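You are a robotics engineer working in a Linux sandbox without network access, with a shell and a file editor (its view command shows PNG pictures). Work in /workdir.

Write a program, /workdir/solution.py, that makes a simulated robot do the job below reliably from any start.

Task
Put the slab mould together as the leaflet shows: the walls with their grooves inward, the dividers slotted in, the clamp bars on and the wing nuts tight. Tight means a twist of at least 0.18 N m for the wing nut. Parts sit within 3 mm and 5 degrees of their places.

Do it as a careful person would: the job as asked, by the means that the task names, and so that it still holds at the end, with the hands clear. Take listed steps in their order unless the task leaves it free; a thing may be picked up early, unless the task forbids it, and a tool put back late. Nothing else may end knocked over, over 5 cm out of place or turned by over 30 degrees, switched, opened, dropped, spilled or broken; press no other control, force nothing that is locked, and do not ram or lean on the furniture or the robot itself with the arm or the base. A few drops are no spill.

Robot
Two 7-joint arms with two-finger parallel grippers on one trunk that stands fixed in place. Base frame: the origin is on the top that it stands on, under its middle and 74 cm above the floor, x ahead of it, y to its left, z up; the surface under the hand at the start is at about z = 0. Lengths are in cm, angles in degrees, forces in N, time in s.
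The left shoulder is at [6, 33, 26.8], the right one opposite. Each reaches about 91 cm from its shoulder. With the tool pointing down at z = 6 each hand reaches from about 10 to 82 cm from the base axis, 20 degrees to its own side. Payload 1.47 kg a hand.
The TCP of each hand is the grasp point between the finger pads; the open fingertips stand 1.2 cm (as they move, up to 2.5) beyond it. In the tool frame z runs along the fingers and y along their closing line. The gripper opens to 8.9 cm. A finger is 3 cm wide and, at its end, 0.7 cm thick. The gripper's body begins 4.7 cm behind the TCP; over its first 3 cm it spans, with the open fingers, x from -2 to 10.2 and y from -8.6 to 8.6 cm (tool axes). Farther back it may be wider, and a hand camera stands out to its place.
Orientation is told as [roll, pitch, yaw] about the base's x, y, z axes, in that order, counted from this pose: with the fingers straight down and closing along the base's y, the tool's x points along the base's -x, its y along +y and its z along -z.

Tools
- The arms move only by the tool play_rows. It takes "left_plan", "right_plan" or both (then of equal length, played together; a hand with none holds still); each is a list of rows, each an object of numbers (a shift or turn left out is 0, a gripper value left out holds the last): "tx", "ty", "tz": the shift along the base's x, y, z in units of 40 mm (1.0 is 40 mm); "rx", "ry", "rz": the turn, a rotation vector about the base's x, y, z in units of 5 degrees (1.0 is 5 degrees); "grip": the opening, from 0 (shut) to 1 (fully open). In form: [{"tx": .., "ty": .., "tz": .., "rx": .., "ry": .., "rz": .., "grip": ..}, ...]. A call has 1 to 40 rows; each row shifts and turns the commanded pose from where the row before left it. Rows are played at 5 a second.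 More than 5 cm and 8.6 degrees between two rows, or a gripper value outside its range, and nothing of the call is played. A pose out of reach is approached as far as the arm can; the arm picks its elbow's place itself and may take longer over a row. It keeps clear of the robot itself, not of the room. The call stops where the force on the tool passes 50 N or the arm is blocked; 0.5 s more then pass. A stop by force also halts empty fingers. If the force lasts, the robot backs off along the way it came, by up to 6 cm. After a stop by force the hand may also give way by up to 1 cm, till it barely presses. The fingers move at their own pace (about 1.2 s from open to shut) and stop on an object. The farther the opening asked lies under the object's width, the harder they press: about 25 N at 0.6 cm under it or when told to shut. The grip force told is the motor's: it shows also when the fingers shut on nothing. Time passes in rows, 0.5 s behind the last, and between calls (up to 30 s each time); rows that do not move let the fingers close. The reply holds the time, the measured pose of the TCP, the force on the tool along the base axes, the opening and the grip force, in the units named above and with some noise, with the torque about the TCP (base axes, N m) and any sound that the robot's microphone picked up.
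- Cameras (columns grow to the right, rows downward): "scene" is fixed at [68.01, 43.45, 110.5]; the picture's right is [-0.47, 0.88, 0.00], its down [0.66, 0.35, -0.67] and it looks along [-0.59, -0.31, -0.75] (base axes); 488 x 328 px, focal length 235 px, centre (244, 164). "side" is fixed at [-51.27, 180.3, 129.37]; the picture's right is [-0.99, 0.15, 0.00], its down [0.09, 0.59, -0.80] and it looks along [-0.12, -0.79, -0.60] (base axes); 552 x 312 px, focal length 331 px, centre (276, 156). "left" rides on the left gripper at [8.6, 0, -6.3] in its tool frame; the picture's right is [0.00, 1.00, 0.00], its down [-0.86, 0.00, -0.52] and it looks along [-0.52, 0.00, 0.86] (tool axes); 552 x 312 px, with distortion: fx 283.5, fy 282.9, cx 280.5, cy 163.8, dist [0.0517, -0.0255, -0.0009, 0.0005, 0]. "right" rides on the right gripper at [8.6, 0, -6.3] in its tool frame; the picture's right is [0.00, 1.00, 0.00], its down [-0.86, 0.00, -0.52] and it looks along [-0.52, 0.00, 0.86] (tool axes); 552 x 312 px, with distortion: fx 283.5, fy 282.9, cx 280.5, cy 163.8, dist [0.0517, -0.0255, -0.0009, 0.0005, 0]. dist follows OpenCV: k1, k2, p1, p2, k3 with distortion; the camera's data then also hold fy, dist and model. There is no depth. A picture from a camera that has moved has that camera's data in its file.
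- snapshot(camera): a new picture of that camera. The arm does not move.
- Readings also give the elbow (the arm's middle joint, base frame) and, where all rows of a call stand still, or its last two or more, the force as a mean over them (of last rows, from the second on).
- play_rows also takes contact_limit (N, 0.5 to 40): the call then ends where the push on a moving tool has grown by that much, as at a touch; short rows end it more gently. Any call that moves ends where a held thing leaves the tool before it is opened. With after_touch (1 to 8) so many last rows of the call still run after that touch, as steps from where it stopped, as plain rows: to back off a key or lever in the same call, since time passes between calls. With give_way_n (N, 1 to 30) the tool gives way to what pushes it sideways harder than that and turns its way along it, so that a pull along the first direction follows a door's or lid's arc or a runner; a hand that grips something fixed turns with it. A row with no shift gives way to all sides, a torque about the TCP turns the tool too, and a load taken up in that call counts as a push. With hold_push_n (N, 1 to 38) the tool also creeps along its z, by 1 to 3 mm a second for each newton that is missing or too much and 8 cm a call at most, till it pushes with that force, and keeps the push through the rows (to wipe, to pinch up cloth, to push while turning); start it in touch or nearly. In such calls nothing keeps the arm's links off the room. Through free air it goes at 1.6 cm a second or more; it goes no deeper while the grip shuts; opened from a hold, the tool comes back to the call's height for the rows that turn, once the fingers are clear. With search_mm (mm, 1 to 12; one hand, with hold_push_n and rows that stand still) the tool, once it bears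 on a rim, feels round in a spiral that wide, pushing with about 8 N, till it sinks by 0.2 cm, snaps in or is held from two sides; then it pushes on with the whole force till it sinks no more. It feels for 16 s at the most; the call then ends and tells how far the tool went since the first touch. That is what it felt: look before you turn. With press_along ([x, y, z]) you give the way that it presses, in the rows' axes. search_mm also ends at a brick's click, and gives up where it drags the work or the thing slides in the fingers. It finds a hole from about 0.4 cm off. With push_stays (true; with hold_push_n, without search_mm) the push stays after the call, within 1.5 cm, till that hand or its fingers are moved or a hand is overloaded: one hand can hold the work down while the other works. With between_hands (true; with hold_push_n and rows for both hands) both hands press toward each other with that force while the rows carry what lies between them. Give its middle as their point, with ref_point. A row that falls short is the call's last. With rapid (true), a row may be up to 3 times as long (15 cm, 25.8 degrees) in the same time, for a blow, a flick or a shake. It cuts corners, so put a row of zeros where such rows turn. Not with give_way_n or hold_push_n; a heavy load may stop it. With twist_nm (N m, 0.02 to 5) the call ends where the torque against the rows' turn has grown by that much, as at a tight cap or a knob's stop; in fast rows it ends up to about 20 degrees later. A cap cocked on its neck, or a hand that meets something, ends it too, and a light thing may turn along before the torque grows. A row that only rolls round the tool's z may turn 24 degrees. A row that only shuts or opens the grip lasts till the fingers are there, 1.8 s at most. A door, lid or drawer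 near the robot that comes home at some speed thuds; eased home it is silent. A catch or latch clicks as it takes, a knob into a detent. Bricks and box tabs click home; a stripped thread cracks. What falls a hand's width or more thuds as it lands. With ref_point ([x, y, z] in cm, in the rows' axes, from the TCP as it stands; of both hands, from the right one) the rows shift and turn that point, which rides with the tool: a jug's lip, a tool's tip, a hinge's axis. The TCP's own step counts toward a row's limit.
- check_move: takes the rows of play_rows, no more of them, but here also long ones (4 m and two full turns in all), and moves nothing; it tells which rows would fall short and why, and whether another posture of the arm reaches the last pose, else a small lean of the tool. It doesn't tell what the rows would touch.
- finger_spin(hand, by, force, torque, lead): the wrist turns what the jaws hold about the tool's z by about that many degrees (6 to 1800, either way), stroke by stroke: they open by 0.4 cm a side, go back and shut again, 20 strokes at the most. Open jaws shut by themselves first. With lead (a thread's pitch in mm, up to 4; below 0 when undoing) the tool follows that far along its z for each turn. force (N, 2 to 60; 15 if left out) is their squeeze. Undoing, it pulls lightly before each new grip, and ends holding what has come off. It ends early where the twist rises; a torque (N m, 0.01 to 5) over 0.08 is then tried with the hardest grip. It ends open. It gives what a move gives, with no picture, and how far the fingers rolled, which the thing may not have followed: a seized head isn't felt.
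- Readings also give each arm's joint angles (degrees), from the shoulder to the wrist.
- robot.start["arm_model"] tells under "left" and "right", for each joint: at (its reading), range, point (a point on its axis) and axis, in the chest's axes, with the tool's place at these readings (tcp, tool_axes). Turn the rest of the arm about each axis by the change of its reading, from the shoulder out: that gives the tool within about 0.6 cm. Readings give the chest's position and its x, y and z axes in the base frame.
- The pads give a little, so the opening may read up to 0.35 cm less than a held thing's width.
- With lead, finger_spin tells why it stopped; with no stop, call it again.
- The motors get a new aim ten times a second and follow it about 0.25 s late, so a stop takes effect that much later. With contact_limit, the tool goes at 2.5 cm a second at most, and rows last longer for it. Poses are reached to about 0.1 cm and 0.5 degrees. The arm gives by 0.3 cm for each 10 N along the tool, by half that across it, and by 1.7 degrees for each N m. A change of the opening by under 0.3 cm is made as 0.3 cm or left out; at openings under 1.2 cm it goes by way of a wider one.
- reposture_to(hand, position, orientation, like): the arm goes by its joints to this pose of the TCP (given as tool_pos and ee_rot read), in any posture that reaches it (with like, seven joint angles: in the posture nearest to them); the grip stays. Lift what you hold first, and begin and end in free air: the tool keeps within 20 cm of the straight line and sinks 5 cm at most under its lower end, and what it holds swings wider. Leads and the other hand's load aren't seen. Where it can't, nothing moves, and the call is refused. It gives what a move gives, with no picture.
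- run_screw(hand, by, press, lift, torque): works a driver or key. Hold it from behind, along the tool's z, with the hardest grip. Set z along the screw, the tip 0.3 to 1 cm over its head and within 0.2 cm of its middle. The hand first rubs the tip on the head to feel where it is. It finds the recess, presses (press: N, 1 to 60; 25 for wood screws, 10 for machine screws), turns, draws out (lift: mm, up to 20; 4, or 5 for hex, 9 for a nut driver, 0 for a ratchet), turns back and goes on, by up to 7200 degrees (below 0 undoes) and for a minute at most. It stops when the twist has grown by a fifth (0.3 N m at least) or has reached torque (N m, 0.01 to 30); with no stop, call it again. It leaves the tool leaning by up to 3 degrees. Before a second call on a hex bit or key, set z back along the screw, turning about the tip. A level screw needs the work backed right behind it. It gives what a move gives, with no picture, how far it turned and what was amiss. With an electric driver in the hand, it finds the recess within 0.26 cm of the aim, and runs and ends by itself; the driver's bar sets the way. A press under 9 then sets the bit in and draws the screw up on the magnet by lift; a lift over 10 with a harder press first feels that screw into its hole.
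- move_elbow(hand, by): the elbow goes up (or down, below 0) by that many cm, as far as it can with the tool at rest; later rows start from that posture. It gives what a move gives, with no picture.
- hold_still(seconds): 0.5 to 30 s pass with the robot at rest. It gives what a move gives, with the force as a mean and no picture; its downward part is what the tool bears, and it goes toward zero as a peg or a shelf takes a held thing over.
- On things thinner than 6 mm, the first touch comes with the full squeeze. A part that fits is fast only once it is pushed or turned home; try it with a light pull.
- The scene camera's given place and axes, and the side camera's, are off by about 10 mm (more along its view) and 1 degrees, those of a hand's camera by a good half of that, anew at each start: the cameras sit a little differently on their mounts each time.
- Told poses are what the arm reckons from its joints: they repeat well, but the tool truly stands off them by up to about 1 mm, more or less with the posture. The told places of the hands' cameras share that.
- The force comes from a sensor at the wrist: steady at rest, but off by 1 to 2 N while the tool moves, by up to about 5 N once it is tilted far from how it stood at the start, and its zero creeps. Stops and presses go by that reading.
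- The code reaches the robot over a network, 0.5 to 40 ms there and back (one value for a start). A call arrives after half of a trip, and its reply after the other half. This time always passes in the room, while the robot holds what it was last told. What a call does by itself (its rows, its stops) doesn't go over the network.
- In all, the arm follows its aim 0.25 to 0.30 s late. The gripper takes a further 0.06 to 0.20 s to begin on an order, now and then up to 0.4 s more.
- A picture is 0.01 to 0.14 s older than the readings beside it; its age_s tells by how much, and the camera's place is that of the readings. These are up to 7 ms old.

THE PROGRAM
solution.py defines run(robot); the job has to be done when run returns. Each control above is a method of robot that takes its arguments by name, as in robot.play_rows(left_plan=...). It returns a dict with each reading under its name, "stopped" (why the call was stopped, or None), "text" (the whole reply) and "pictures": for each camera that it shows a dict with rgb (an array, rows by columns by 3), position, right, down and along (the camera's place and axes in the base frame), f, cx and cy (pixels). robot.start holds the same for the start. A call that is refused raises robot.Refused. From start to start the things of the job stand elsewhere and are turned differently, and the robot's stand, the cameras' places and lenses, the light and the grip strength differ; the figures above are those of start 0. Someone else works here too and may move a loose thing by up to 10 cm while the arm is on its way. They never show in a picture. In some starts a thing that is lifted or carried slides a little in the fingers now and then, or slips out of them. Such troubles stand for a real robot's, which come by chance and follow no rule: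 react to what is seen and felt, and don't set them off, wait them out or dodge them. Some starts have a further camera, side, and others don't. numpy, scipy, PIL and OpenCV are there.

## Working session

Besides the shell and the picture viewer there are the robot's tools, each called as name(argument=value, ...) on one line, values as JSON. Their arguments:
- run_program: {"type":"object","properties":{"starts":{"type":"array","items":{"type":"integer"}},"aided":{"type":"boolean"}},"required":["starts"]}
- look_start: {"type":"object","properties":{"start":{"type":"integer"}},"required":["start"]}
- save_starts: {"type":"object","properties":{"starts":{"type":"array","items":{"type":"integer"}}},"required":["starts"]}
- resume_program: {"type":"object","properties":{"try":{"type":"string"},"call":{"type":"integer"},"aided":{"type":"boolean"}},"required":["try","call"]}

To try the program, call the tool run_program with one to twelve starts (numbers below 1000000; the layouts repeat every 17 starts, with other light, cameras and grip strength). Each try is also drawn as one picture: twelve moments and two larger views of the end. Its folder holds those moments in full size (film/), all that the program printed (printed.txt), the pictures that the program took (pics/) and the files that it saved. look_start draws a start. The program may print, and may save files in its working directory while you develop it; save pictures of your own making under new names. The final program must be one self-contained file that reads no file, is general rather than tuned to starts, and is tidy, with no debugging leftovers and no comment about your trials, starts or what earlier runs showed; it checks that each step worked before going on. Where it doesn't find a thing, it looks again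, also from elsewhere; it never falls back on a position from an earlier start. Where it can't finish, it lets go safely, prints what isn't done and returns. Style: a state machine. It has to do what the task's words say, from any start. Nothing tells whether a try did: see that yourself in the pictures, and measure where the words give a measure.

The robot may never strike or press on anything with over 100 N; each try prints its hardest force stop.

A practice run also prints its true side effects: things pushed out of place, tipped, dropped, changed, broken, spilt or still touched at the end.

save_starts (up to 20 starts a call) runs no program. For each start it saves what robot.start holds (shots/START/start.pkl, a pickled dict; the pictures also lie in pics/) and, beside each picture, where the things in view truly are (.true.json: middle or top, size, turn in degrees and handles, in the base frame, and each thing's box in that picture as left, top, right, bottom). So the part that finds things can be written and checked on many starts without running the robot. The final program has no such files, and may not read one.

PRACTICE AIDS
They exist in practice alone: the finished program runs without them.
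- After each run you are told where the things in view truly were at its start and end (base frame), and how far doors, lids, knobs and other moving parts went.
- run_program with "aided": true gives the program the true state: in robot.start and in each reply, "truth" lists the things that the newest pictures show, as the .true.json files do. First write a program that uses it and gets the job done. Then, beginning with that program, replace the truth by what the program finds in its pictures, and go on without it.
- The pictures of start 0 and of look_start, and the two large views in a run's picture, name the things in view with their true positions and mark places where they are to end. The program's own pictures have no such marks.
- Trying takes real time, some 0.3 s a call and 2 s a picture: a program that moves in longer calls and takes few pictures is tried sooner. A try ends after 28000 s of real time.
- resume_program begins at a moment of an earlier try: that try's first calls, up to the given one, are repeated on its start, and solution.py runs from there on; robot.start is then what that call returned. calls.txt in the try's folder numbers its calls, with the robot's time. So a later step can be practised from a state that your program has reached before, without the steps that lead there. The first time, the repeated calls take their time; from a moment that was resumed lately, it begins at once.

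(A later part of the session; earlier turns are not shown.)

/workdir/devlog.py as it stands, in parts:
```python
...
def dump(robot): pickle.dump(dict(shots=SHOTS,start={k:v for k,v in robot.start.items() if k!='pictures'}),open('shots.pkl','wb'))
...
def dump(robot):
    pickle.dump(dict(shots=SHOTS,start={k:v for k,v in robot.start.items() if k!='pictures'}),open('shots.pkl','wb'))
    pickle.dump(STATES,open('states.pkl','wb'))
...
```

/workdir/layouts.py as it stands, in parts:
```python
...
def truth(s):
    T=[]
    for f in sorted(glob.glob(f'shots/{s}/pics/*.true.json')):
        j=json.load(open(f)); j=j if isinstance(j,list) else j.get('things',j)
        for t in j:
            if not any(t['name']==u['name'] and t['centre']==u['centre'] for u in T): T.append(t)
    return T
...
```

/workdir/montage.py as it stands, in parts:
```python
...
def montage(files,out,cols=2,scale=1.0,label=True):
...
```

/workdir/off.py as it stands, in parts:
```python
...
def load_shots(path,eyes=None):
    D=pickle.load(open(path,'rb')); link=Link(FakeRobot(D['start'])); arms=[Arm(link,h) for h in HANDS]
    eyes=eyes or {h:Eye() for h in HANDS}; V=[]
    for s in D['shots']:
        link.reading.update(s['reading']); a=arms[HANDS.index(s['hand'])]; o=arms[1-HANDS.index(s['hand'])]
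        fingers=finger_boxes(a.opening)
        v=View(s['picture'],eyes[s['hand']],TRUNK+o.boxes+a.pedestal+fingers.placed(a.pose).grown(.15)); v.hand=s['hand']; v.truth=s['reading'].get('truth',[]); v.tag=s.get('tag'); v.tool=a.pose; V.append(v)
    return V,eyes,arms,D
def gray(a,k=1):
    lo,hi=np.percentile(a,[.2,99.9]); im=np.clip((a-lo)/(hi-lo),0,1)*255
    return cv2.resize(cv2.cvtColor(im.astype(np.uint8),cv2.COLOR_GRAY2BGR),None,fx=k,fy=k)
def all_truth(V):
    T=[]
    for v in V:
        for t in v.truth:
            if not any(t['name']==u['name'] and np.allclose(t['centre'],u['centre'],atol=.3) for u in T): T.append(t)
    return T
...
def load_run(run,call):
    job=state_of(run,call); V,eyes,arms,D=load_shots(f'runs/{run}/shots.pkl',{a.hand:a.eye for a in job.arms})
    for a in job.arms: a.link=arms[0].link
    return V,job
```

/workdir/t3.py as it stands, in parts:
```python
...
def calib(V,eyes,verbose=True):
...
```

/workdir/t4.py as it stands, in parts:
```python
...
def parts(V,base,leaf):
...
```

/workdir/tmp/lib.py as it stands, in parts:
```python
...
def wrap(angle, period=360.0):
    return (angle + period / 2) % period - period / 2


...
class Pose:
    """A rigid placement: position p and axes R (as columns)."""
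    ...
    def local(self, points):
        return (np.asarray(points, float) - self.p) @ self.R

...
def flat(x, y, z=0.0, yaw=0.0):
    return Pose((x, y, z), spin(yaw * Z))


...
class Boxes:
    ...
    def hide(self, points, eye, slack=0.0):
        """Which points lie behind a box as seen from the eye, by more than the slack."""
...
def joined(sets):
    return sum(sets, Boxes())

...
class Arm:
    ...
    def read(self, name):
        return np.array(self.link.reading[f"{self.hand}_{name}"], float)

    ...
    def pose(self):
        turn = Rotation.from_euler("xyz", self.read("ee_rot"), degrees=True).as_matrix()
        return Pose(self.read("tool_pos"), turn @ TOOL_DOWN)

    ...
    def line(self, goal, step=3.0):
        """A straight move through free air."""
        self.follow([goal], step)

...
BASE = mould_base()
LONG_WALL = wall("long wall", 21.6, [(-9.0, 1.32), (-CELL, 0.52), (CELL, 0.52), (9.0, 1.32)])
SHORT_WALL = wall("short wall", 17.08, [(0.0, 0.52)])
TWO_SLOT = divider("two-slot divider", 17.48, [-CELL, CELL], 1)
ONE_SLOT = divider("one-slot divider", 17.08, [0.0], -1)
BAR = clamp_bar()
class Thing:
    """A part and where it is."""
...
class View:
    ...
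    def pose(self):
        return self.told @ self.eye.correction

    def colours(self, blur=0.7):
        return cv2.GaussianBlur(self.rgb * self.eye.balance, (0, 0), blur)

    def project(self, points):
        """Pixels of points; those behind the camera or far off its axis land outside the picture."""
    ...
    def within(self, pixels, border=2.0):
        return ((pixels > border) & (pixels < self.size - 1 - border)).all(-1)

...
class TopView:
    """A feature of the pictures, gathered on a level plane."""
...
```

View /workdir/tmp/m1.png

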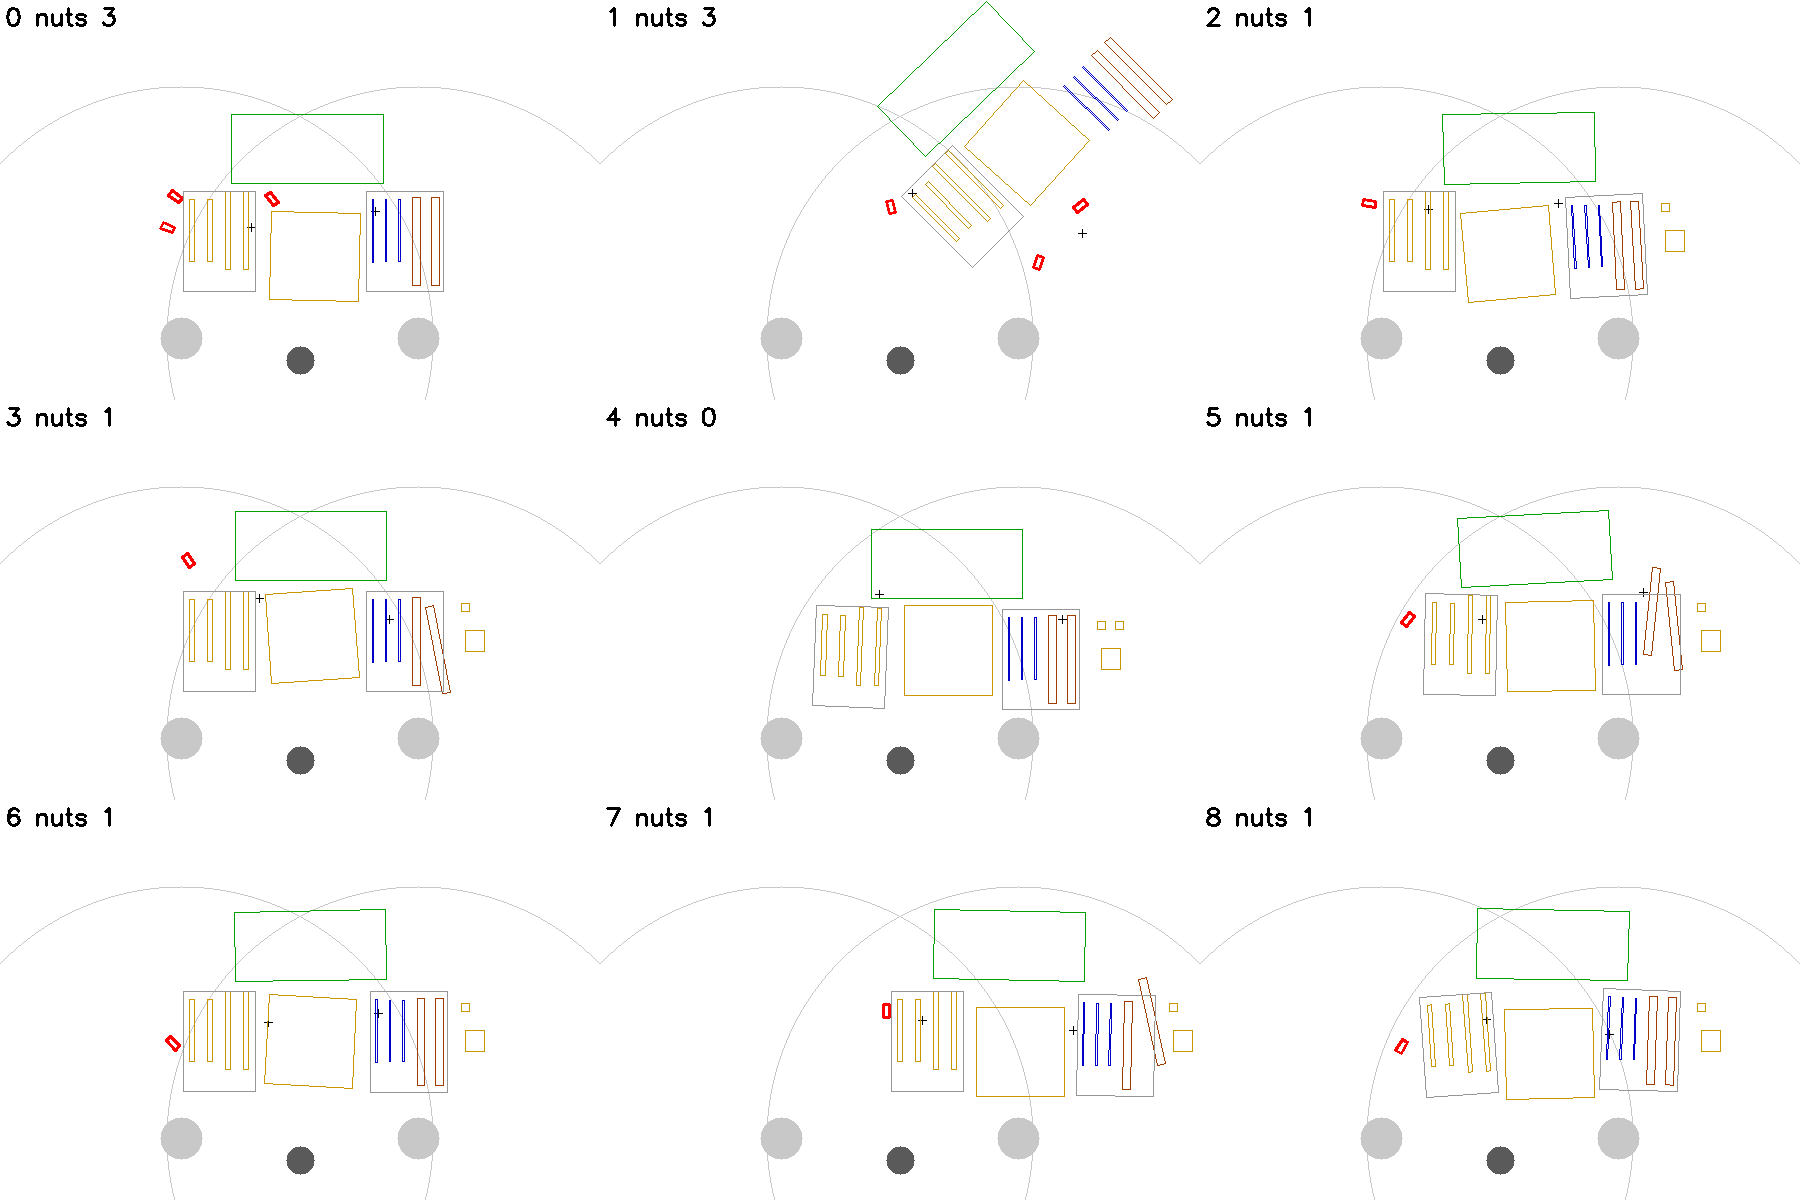

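View /workdir/tmp/m2.png

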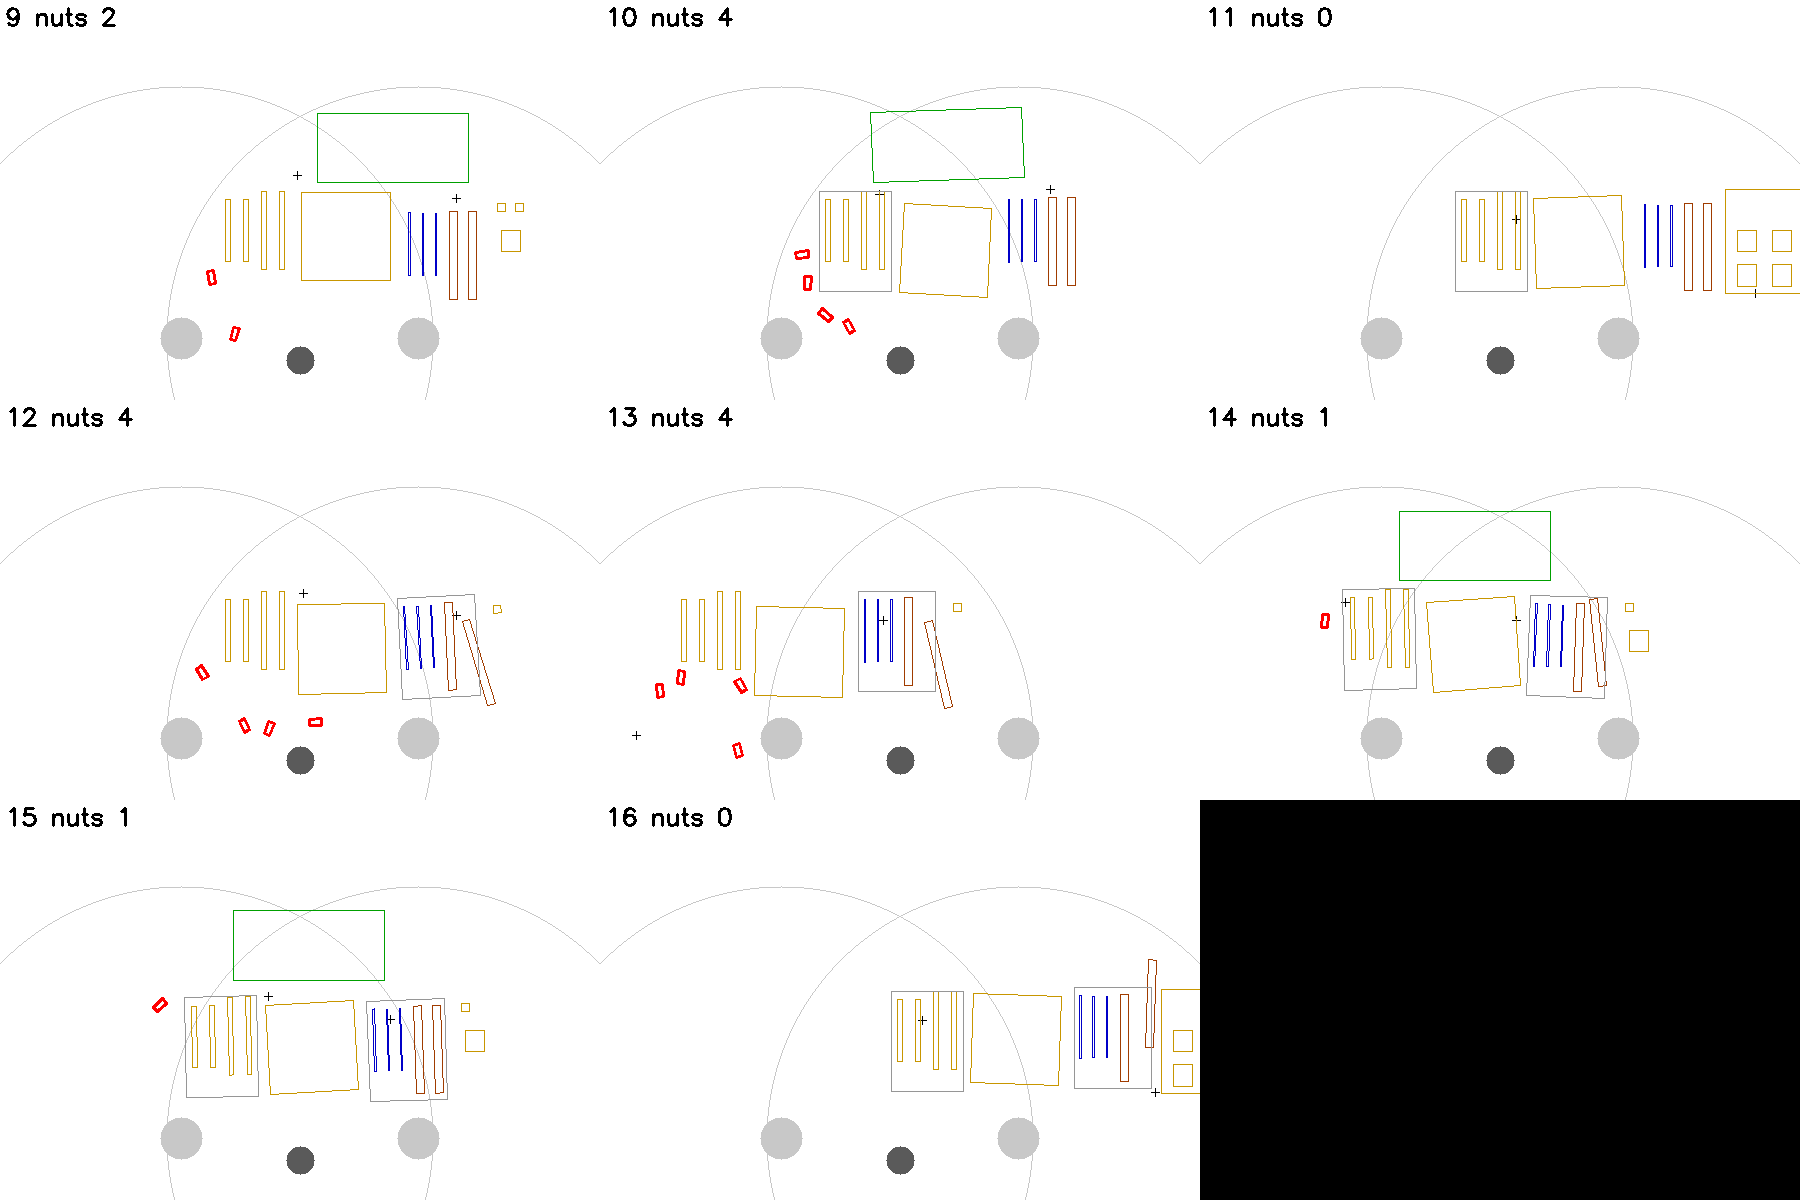

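```bash
cd /workdir && cat montage.py; cat > t10.py <<'E'
exec(open('off.py').read())
ims=[]
for p in ['runs/012_start1','runs/012_start13','runs/013_start0']:
    V,eyes,arms,D=load_shots(p+'/shots.pkl'); N=[t for t in all_truth(V) if t['name']=='wing nut']
    for t in N:
        c=np.array(t['centre']); L=[]
        for v in V:
            px=v.project(c); d=np.linalg.norm(c-v.pose.p)
            if v.within(px,12) and any(u['name']=='wing nut' and np.allclose(u['centre'],c,atol=.3) for u in v.truth): L.append((d,v,px))
        L.sort(key=lambda a:a[0]); print(p,c,t['tilt'],[(round(d),v.tag[:3]) for d,v,_ in L])
        for k in [0,1,len(L)//2,len(L)-1]:
            d,v,px=L[min(k,len(L)-1)]; r=int(283*3/d)+3
            im=cv2.getRectSubPix(v.rgb[...,::-1].copy(),(2*r,2*r),tuple(map(float,px))); ims.append(cv2.resize(im,(170,170),interpolation=cv2.INTER_CUBIC))
montage(ims,'tmp/m1.png',8)
E
python t10.py
```

```text
import sys,cv2,numpy as np
def montage(files,out,cols=2,scale=1.0,label=True):
    ims=[]
    for f in files:
        im=cv2.imread(f) if isinstance(f,str) else f
        if scale!=1: im=cv2.resize(im,None,fx=scale,fy=scale,interpolation=cv2.INTER_CUBIC)
        if label and isinstance(f,str): cv2.putText(im,f[-28:],(3,12),cv2.FONT_HERSHEY_SIMPLEX,0.4,(0,255,255),1)
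        ims.append(im)
    h=max(i.shape[0] for i in ims);w=max(i.shape[1] for i in ims)
    rows=(len(ims)+cols-1)//cols
    M=np.zeros((rows*h,cols*w,3),np.uint8)
    for k,i in enumerate(ims):
        M[k//cols*h:k//cols*h+i.shape[0],k%cols*w:k%cols*w+i.shape[1]]=i
    cv2.imwrite(out,M)
if __name__=='__main__':
    montage(sys.argv[4:],sys.argv[1],int(sys.argv[2]),float(sys.argv[3]))
runs/012_start1 [ 42.8 -50.1   0.6] 102 [(30, 'nut'), (34, 'cal'), (35, 'nut'), (35, 'nut'), (35, 'cal'), (37, 'cal'), (38, 'cal'), (42, 'nut'), (44, 'cal'), (45, 'cal'), (46, 'loo'), (46, 'loo'), (47, 'loo'), (47, 'cal'), (68, 'loo'), (70, 'loo')]
runs/012_start1 [ 27.1 -38.5   0.6] 115 [(33, 'nut'), (36, 'nut'), (43, 'nut'), (46, 'nut'), (46, 'loo'), (49, 'loo'), (49, 'loo'), (50, 'nut'), (50, 'cal'), (64, 'loo'), (65, 'loo')]
runs/012_start1 [42.5  2.5  0.6] 115 [(31, 'sur'), (31, 'nut'), (35, 'sur'), (36, 'nut'), (39, 'nut'), (44, 'nut'), (44, 'loo'), (45, 'loo'), (45, 'sur'), (46, 'loo'), (46, 'loo'), (58, 'cal'), (76, 'loo')]
runs/012_start1 [31.3 -9.3  0.6] 115 [(29, 'nut'), (32, 'sur'), (32, 'nut'), (32, 'sur'), (34, 'sur'), (37, 'nut'), (40, 'nut'), (43, 'sur'), (47, 'loo'), (48, 'loo'), (50, 'loo'), (64, 'loo'), (66, 'loo')]
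runs/012_start13 [19.2 66.6  0.6] 102 [(30, 'sur'), (32, 'nut'), (34, 'nut'), (34, 'nut'), (35, 'nut'), (36, 'nut'), (41, 'sur'), (45, 'nut'), (47, 'loo'), (47, 'sur'), (48, 'loo'), (49, 'loo'), (57, 'cal'), (57, 'cal'), (58, 'cal'), (83, 'loo')]
runs/012_start13 [22.9 60.9  1.4] 103 [(30, 'nut'), (31, 'nut'), (31, 'sur'), (36, 'nut'), (37, 'sur'), (38, 'nut'), (39, 'nut'), (41, 'sur'), (42, 'nut'), (48, 'loo'), (50, 'loo'), (51, 'cal'), (51, 'cal'), (51, 'loo'), (52, 'cal'), (77, 'loo')]
runs/012_start13 [20.7 44.2  1.4] 103 [(29, 'nut'), (33, 'cal'), (34, 'cal'), (34, 'cal'), (35, 'sur'), (35, 'nut'), (36, 'sur'), (39, 'cal'), (39, 'nut'), (40, 'sur'), (40, 'nut'), (42, 'cal'), (42, 'cal'), (42, 'sur'), (44, 'cal'), (44, 'cal'), (49, 'nut'), (51, 'nut'), (57, 'loo'), (58, 'sur'), (59, 'loo')]
runs/012_start13 [ 2.6 45.   0.6] 115 [(31, 'nut'), (38, 'nut'), (44, 'nut'), (46, 'nut'), (46, 'nut'), (49, 'nut'), (50, 'sur'), (53, 'loo'), (54, 'sur'), (55, 'loo'), (57, 'loo'), (76, 'loo')]
runs/013_start0 [45.4 34.6  0.6] 115 [(32, 'sur'), (33, 'pic'), (33, 'pic'), (35, 'sur'), (46, 'sur'), (51, 'loo'), (51, 'loo'), (54, 'loo'), (59, 'cal'), (60, 'cal'), (77, 'loo'), (77, 'loo')]
runs/013_start0 [44.7  7.8  0.6] 115 [(27, 'pic'), (27, 'pic'), (31, 'cal'), (34, 'cal'), (34, 'cal'), (34, 'sur'), (34, 'lin'), (35, 'cal'), (36, 'sur'), (38, 'cal'), (42, 'cal'), (42, 'cal'), (44, 'cal'), (44, 'cal'), (45, 'loo'), (45, 'loo'), (47, 'loo'), (47, 'loo'), (49, 'sur'), (53, 'loo'), (56, 'sur'), (57, 'loo'), (57, 'loo')]
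runs/013_start0 [36.7 36.7  0.6] 115 [(30, 'sur'), (35, 'sur'), (45, 'sur'), (50, 'loo'), (52, 'loo'), (54, 'loo'), (78, 'loo'), (79, 'loo')]
runs/013_start0 [8.  6.3 0.6] 102 [(36, 'cal'), (36, 'cal'), (39, 'cal'), (41, 'cal'), (44, 'cal'), (47, 'cal'), (47, 'cal'), (47, 'cal'), (50, 'sur'), (57, 'loo'), (57, 'loo'), (65, 'loo'), (67, 'loo')]
```

View /workdir/tmp/m1.png

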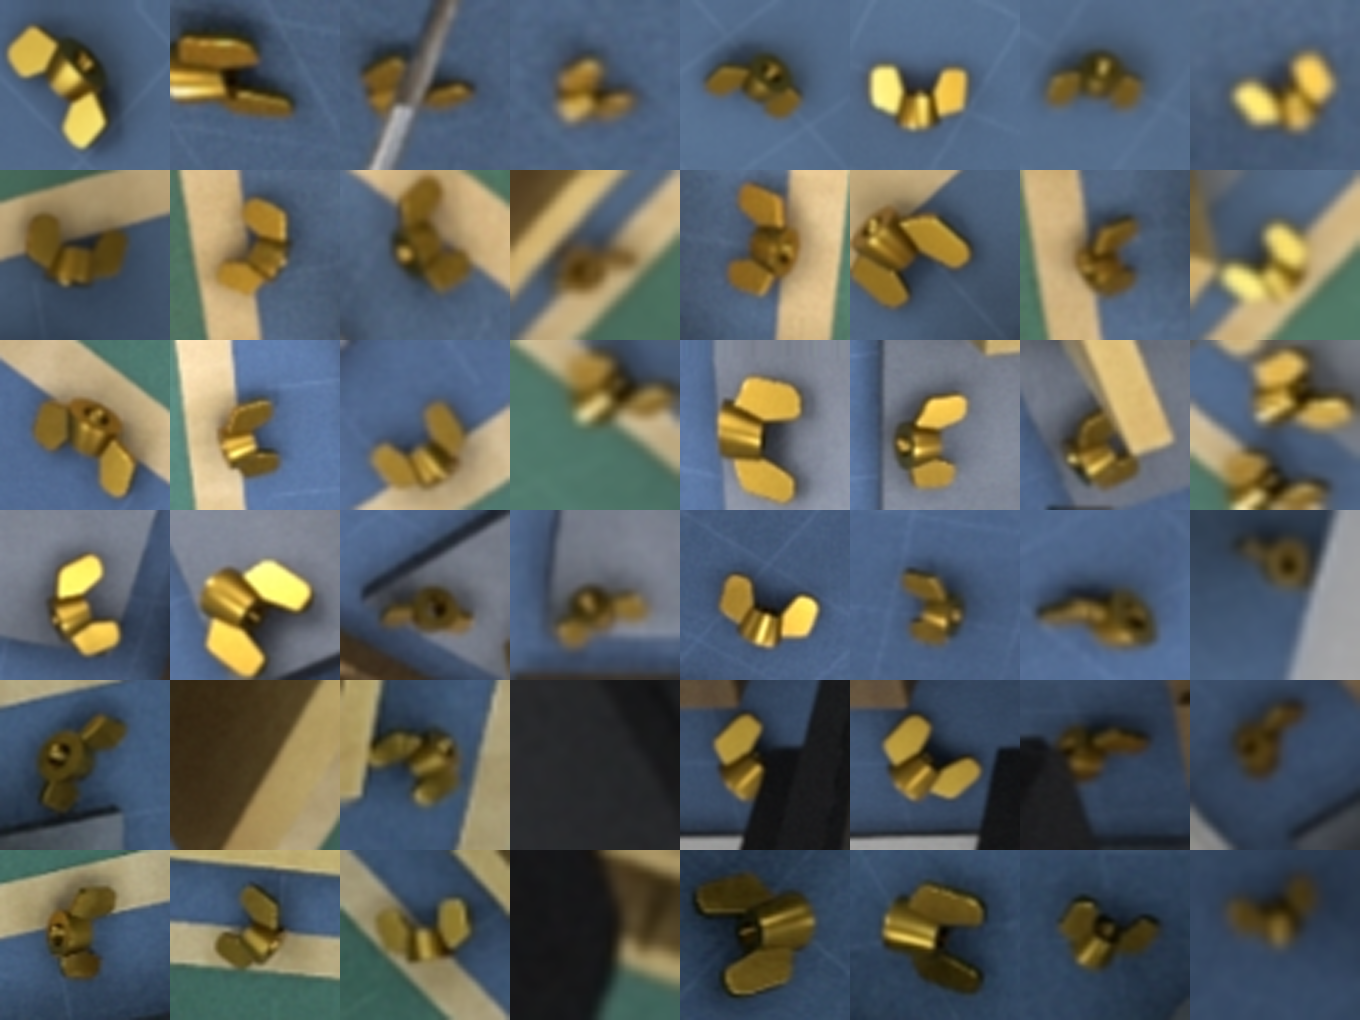

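```bash
cd /workdir && cat > t11.py <<'E'
exec(open('off.py').read())
V,eyes,arms,D=load_shots('runs/014_start0/shots.pkl')
montage([V[i].rgb[...,::-1].copy() for i in (25,27,28,30,46,47,49,50)],'tmp/m1.png',2,1.6)
E
python t11.py
```

```text
(no output)
```

View /workdir/tmp/m1.png

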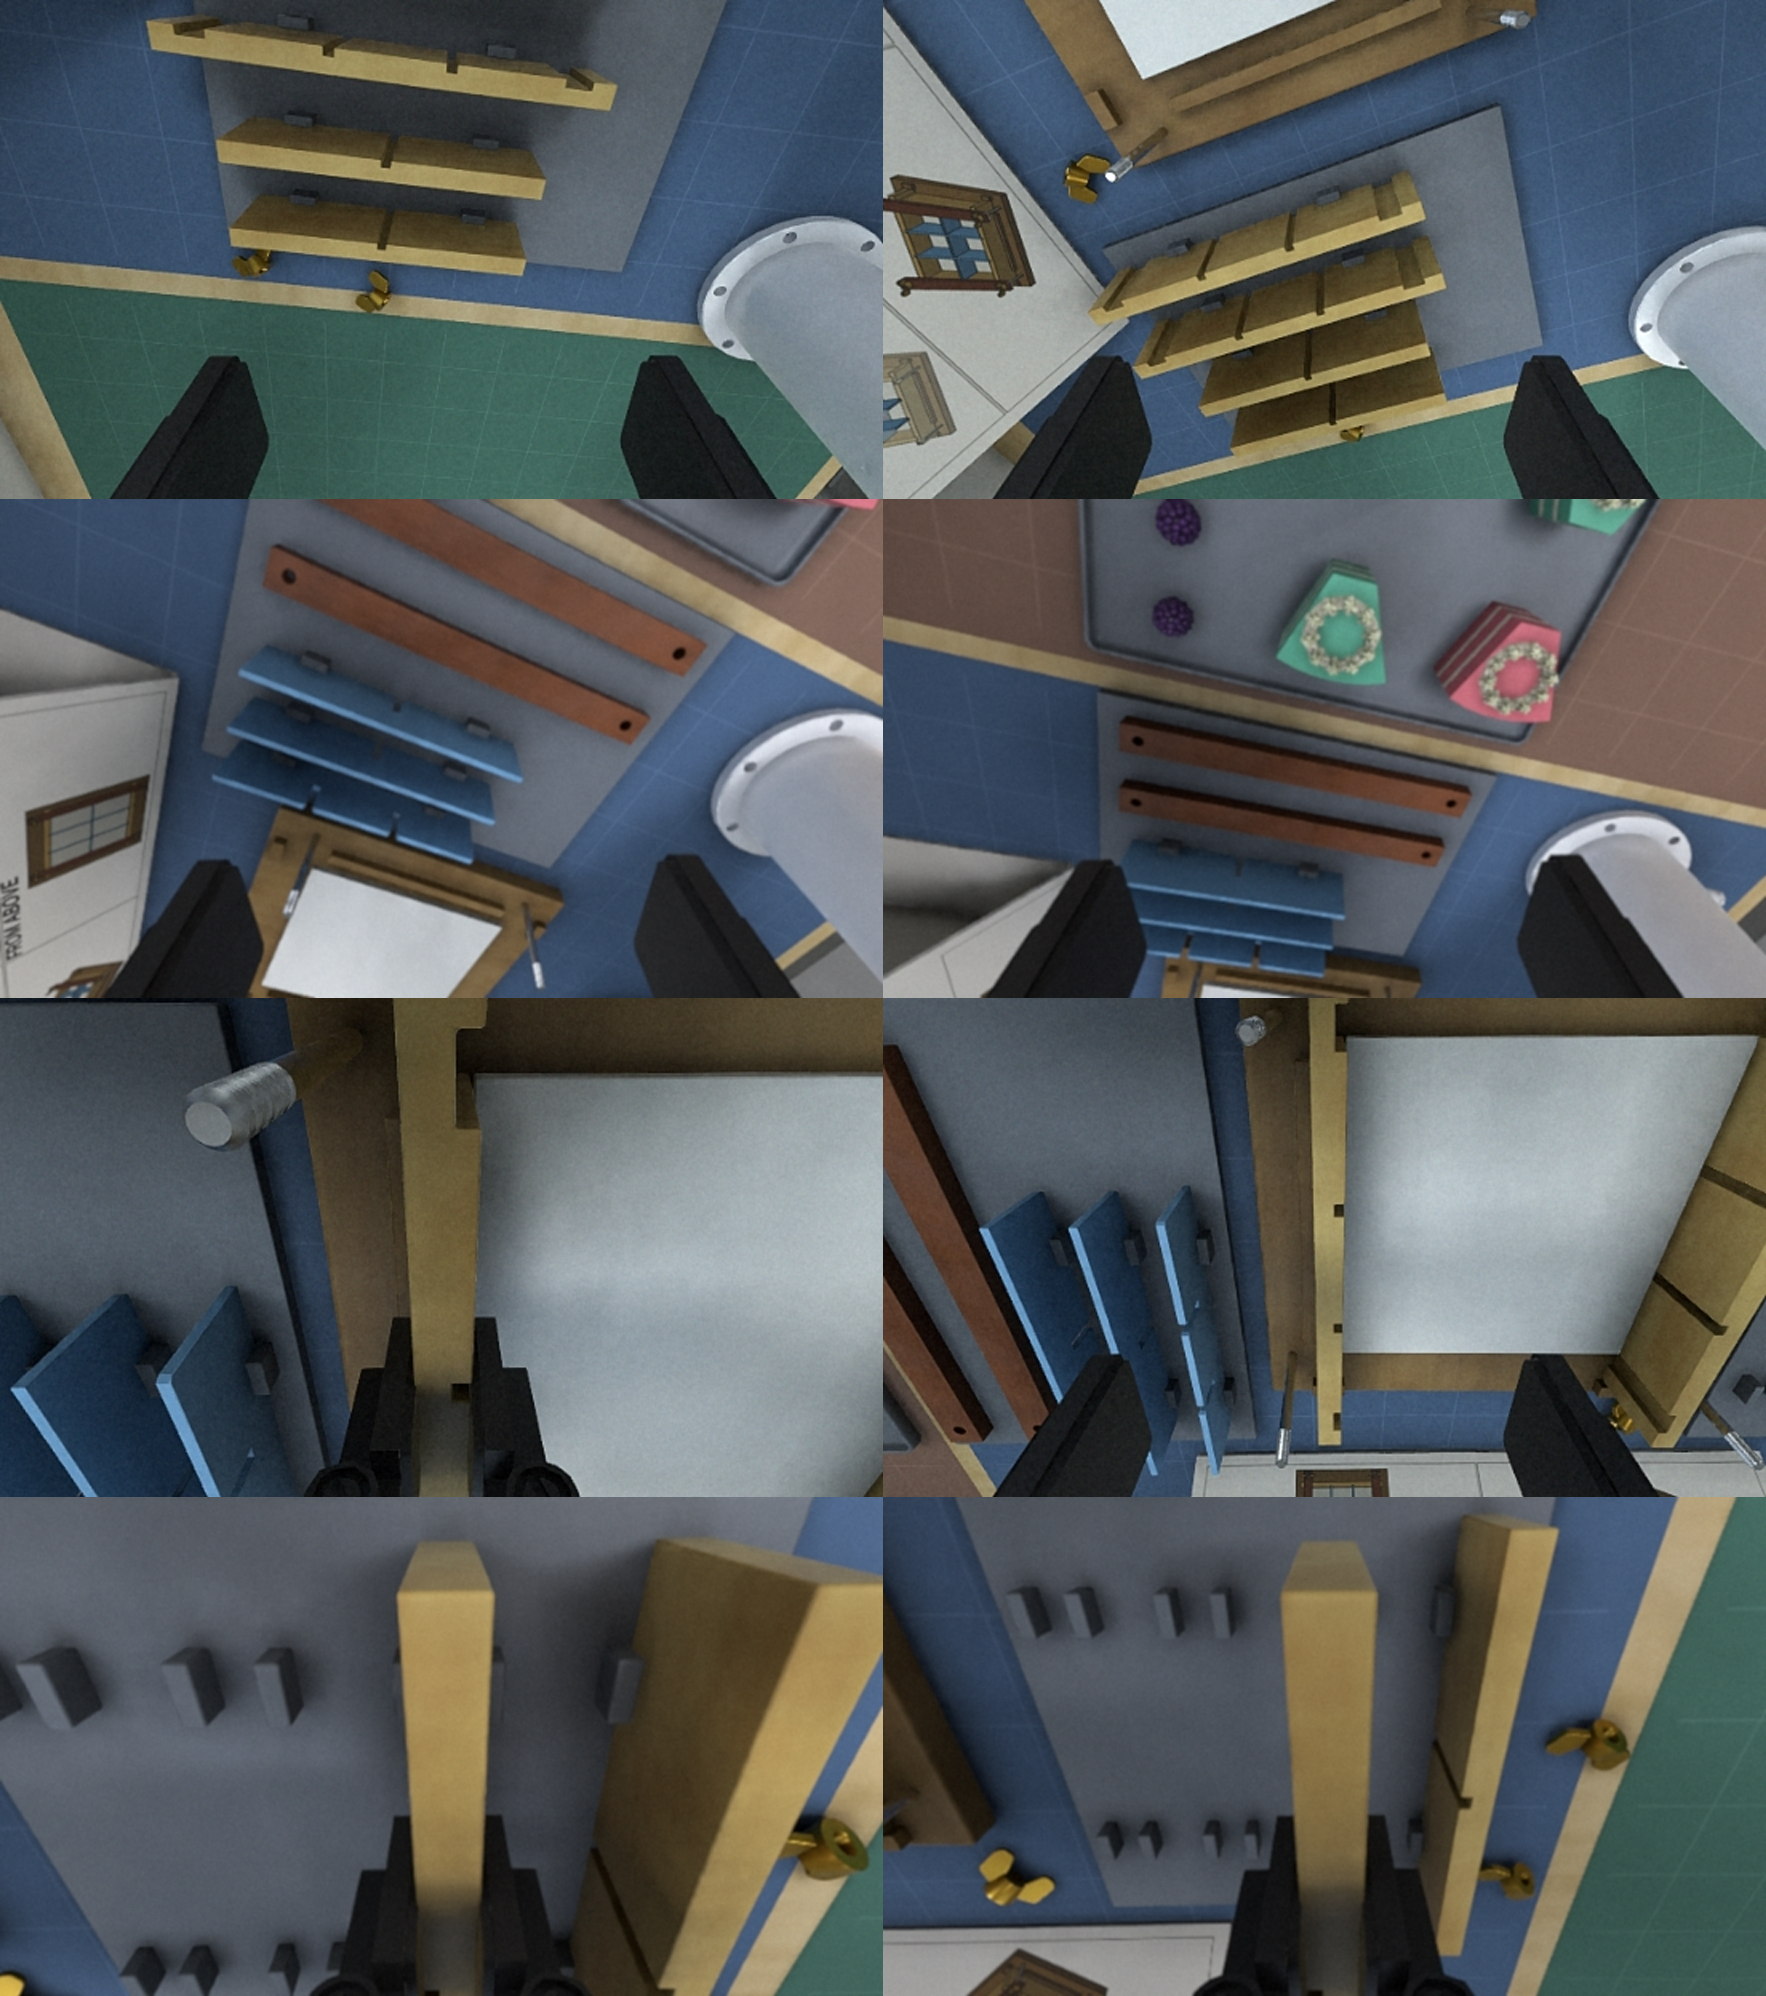

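```bash
cd /workdir && cat > t9.py <<'E'
exec(open('off.py').read())
from layouts import truth
for s in range(17):
    T=truth(s)
    for h in T:
        if h['name']=='parts holder':
            H=flat(*h['centre'][:2],0,h['yaw']+90)
            P=sorted([(H.local(t['centre']).round(1).tolist()[:2],t['name'][:3],round(wrap(t['yaw']-H.yaw,180))) for t in T if ('wall' in t['name'] or 'div' in t['name'] or 'bar' in t['name']) and abs(H.local(t['centre'])[1])<14],key=lambda a:a[0][1])
            print(s,h['size'][0],' '.join(f'{n}{p}{y}' for p,n,y in P))
E
python t9.py
cat > t11.py <<'E'
exec(open('off.py').read())
V,job=load_run('014_start0',254)
H=flat(32.9,22.5,2.0,0)
t=TopView([V[i] for i in (48,50)],lambda c:c[...,1].copy(),H,(15,11),0.03)
t2=TopView([V[i] for i in (47,)],lambda c:c[...,1].copy(),flat(32.9,-29.2,2.0,0),(15,11),0.03)
ims=[]
for a in (t,t2):
    im=gray(np.clip(a.values,0,140))
    for x in range(-14,15,1): cv2.line(im,(int((x+15)/.03),0),(int((x+15)/.03),12 if x%5 else 30),(0,0,255))
    for y in range(-10,11,1): cv2.line(im,(0,int((y+11)/.03)),(12 if y%5 else 30,int((y+11)/.03)),(0,0,255))
    ims.append(im)
montage(ims,'tmp/m1.png',2,.8)
E
python t11.py
```

```text
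0 21.5 cla[0.0, -8.4]0 cla[0.0, -3.2]0 one[3.0, 1.6]0 one[3.0, 5.3]0 two[3.0, 9.0]0
0 20.0 lon[3.0, -7.5]0 lon[3.0, -2.5]0 sho[3.0, 2.5]0 sho[3.0, 7.5]0
1 20.0 lon[3.0, -7.5]0 lon[3.0, -2.5]0 sho[3.0, 2.5]0 sho[3.0, 7.5]0
2 20.0 lon[3.0, -7.5]0 lon[3.0, -2.5]0 sho[3.0, 2.5]0 sho[3.0, 7.5]0
2 21.5 cla[-0.1, -8.5]0 cla[-0.1, -3.3]0 one[3.0, 1.5]0 one[3.0, 5.3]0 two[3.1, 9.0]0
3 20.0 lon[3.0, -7.5]0 lon[3.0, -2.5]0 sho[3.0, 2.5]0 sho[3.0, 7.5]0
3 21.5 cla[-2.3, -9.2]11 cla[0.0, -3.2]0 one[3.0, 1.6]0 one[3.0, 5.3]0 two[3.0, 9.0]0
4 20.0 lon[3.0, -7.5]0 lon[3.0, -2.5]0 sho[2.9, 2.5]0 sho[2.9, 7.5]0
4 21.5 cla[0.0, -8.4]0 cla[0.0, -3.2]0 one[3.0, 1.6]0 one[3.0, 5.3]0 two[3.0, 9.0]0
5 20.0 lon[2.9, -7.5]0 lon[2.9, -2.5]0 sho[3.0, 2.5]0 sho[3.0, 7.5]0
5 21.5 cla[5.1, -9.1]6 cla[9.2, -2.9]-6 one[3.0, 1.6]0 one[3.0, 5.3]0 two[3.0, 9.0]0
6 21.5 cla[0.0, -8.5]0 cla[0.0, -3.3]0 one[3.0, 1.6]0 one[3.0, 5.3]0 two[3.0, 9.0]0
6 20.0 lon[3.0, -7.5]0 lon[3.0, -2.5]0 sho[3.0, 2.5]0 sho[3.0, 7.5]0
7 20.0 lon[3.0, -7.5]0 lon[3.0, -2.5]0 sho[3.0, 2.5]0 sho[3.0, 7.5]0
7 21.5 cla[6.8, -9.9]13 cla[0.1, -3.2]0 one[3.1, 1.7]0 one[3.0, 5.4]0 two[3.0, 9.1]0
8 20.0 lon[3.0, -7.5]0 lon[3.0, -2.5]0 sho[3.0, 2.5]0 sho[3.0, 7.5]0
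8 21.5 cla[-0.0, -8.4]0 cla[0.0, -3.2]0 one[3.0, 1.6]0 one[3.0, 5.3]0 two[3.1, 9.0]0
10 20.0 lon[3.0, -7.5]0 lon[3.0, -2.5]0 sho[3.0, 2.5]0 sho[3.0, 7.5]0
11 20.0 lon[3.0, -7.5]0 lon[3.0, -2.5]0 sho[3.0, 2.5]0 sho[3.0, 7.5]0
12 21.5 cla[-4.9, -10.9]14 cla[0.0, -3.2]0 one[3.0, 1.6]0 one[2.9, 5.4]0 two[2.9, 9.1]0
13 21.5 cla[-6.4, -11.5]13 cla[0.0, -3.2]0 one[3.0, 1.6]0 one[3.0, 5.3]0 two[3.0, 9.0]0
14 21.5 cla[1.6, -8.5]8 cla[0.0, -3.2]0 one[3.0, 1.6]0 one[3.0, 5.3]0 two[3.1, 9.0]0
14 20.0 lon[2.9, -7.6]0 lon[3.0, -2.6]0 sho[3.0, 2.4]0 sho[3.0, 7.4]0
15 20.0 lon[3.0, -7.6]0 lon[3.0, -2.6]0 sho[2.9, 2.4]0 sho[2.9, 7.4]0
15 21.5 cla[0.0, -8.5]0 cla[-0.0, -3.3]0 one[3.1, 1.6]0 one[3.0, 5.3]0 two[3.0, 9.0]0
16 20.0 lon[3.0, -7.5]0 lon[3.0, -2.5]0 sho[3.0, 2.5]0 sho[3.0, 7.5]0
16 21.5 cla[9.5, -10.6]-2 cla[0.0, -3.3]0 one[3.0, 1.6]0 one[3.0, 5.3]0 two[3.0, 9.0]0
```

View /workdir/tmp/m1.png

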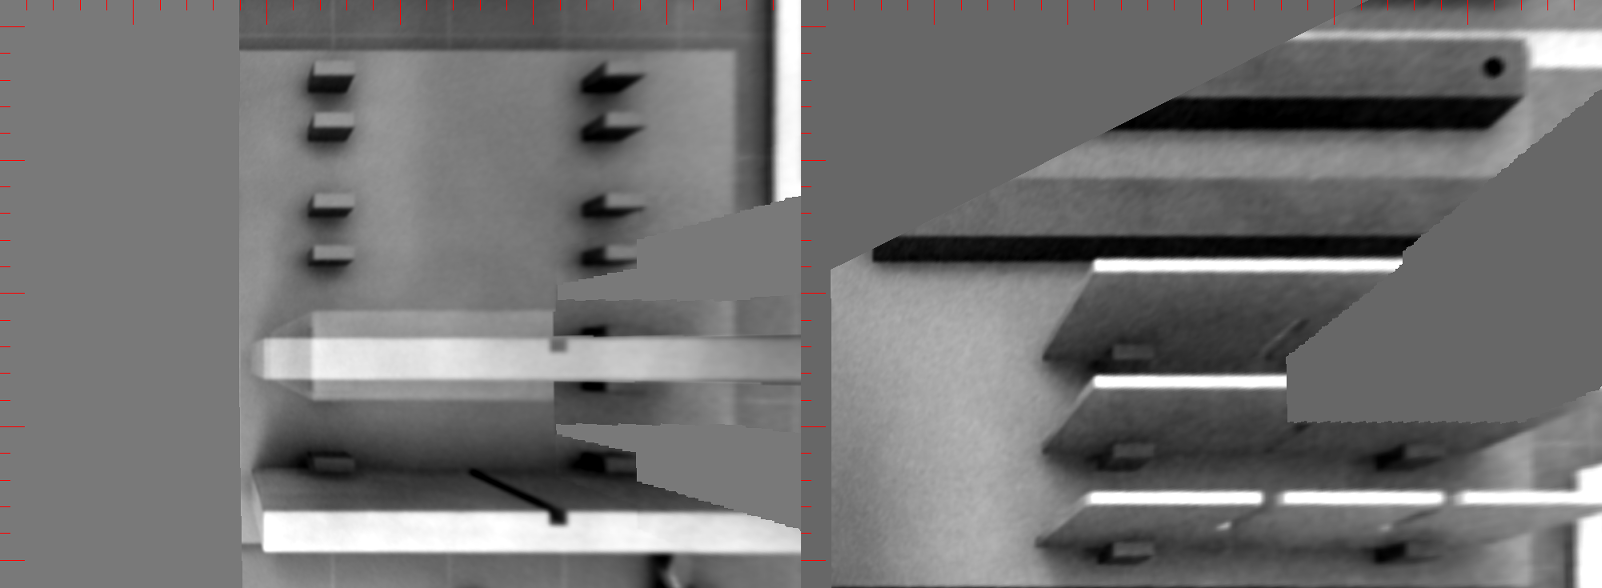

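```bash
cd /workdir && cat t4.py; cat > t12.py <<'E'
exec(open('t4.py').read().split("if __name__=='__main__':\n  for p in sys.argv[1:]:\n    V,eyes,arms,D=load_shots(p); T=all_truth(V)\n    base,leaf=calib(V,eyes); P")[0])
out={}
for p in ['runs/012_start1','runs/012_start13','runs/013_start0']:
    V,eyes,arms,D=load_shots(p+'/shots.pkl'); V=[v for v in V if v.tag in('look_around','calibrate','survey','nuts')]
    base,leaf=calib(V,eyes); P=parts(V,base,leaf)
    out[p]=dict(eyes={h:(e.error,e.balance) for h,e in eyes.items()},base=(base.pose.p,base.pose.R),leaf=(leaf.p,leaf.R),P=[(t.kind.name,t.pose.p,t.pose.R) for t in P])
pickle.dump(out,open('tmp/cal.pkl','wb'))
E
python t12.py | cut -c1-150
```

```text
exec(open('t3.py').read().split("if __name__")[0])
def parts(V,base,leaf):
    bench=Pose(base.pose.p,leaf.R); out=[]
    W=[v for v in V if v.tag in('survey','calibrate','look_around')]
    for kind,x,n in((LONG_WALL,-28,2),(SHORT_WALL,-28,2),(ONE_SLOT,26,3),(BAR,30,2)):
        for s,q,th in find_parts(W,kind,bench@Pose((x,2,0)),(20,24),.8,[base],n):
            if kind.width==1.2 and groove_evidence(W,th)<0: th.pose=th.pose.turned(180*Z)
            if kind is ONE_SLOT and slot_evidence(W,th)>.2: th.kind=TWO_SLOT
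            out.append(th)
    return out
if __name__=='__main__':
  for p in sys.argv[1:]:
    V,eyes,arms,D=load_shots(p); T=all_truth(V)
    base,leaf=calib(V,eyes); P=parts(V,base,leaf); E=list(eyes.values())
    MOUNT_DOUBT[2]=1.5
    G=[Group([base],(1,1,.3,0,0,4))]+[Group([t],LOOSE) for t in P]
    t=time.time(); fit(V,G,eyes=E,reaches=(5,)+FINE+FINE); print(time.time()-t,[e.error for e in E])
    for g in G: t=g.things[0]; print(t.kind.name,t.pose.p,'%.2f'%t.pose.yaw,t.pose.R[2,:2],'q %.2f'%g.quality,g.spread)
    for i,v in enumerate(V):
        c=v.colours(); M=[Match(v,c,t,joined(o.boxes for o in P+[base] if o is not t).grown(.15),2) for t in P+[base]]
        off=np.concatenate([m.offset for m in M]); st=np.concatenate([m.strength for m in M])
        g=Group([Thing(t.kind,t.pose) for t in P+[base]],(1,1,1,0,0,2),frame=Pose(base.pose.p)); fit([v],[g],reaches=FINE)
        if len(off): print(i,v.hand,v.tag,len(off),'med %.2f'%np.median(abs(off[st>3])),g.total[[0,1,2,5]],g.spread[[0,1,2,5]])
    edge_report(V,base,P)
calib [0.37, 0.96] [ 60.19  -35.284  -0.   ] 137.52416836039578 [array([ 0.167,  0.114,  0.769,  0.063, -0.331, -0.001]), array([ 0.405, -0.012,  0.59
calib [0.33, 0.87] [30.036 27.881  0.011] 89.09701884824788 [array([ 0.315, -0.511,  0.059,  0.336, -0.377, -0.305]), array([ 0.124,  0.182, -1.792, -
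calib [0.27, 0.97] [28.778 -4.214 -0.024] 179.2016866426044 [array([ 0.092,  0.221, -0.266,  0.21 , -0.01 ,  0.076]), array([-0.015,  0.158,  0.452, -
```

```bash
cd /workdir && cat > t13.py <<'E'
exec(open('off.py').read())
C=pickle.load(open('tmp/cal.pkl','rb')); K={k.name:k for k in (LONG_WALL,SHORT_WALL,TWO_SLOT,ONE_SLOT,BAR)}
def data(p):
    V,eyes,arms,D=load_shots(p+'/shots.pkl'); V=[v for v in V if v.tag in('look_around','calibrate','survey','nuts')]
    for h,(e,b) in C[p]['eyes'].items(): eyes[h].error=e; eyes[h].balance=b
    return V,Thing(BASE,Pose(*C[p]['base'])),Pose(*C[p]['leaf']),[Thing(K[n],Pose(a,b)) for n,a,b in C[p]['P']],[t for t in all_truth(V) if t['name']=='wing nut']
if __name__=='__main__':
  ims=[]
  def gold(c):
    r,g,b=np.moveaxis(c,-1,0); y=np.minimum(r,1.3*g)
    return (y-b)/(np.maximum(r,g)+8)
  for p in C:
    V,base,leaf,P,N=data(p)
    for t in N[:3]:
        c=np.array(t['centre']); L=sorted([v for v in V if v.within(v.project(c),30) and not (v.robot_boxes+joined(x.boxes for x in P)).hide(c[None],v.pose.p)[0]],key=lambda v:np.linalg.norm(c-v.pose.p))
        for v in (L[0],L[2]):
            r=int(283*6/np.linalg.norm(c-v.pose.p)); col=cv2.getRectSubPix(v.colours(.5),(2*r,2*r),tuple(map(float,v.project(c))))
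            ims.append(cv2.resize(np.clip(col[...,::-1],0,255).astype(np.uint8),(200,200),interpolation=cv2.INTER_CUBIC))
            ims.append(cv2.resize(cv2.applyColorMap((np.clip(gold(col),0,1)*255).astype(np.uint8),cv2.COLORMAP_JET),(200,200),interpolation=cv2.INTER_NEAREST))
  ims.append(cv2.resize(cv2.applyColorMap((np.linspace(0,.999,10)[None]*0+np.arange(10)[None]*25.5).astype(np.uint8),cv2.COLORMAP_JET),(200,200),interpolation=cv2.INTER_NEAREST))
  montage(ims,'tmp/m1.png',8)
E
python t13.py
```

```text
(no output)
```

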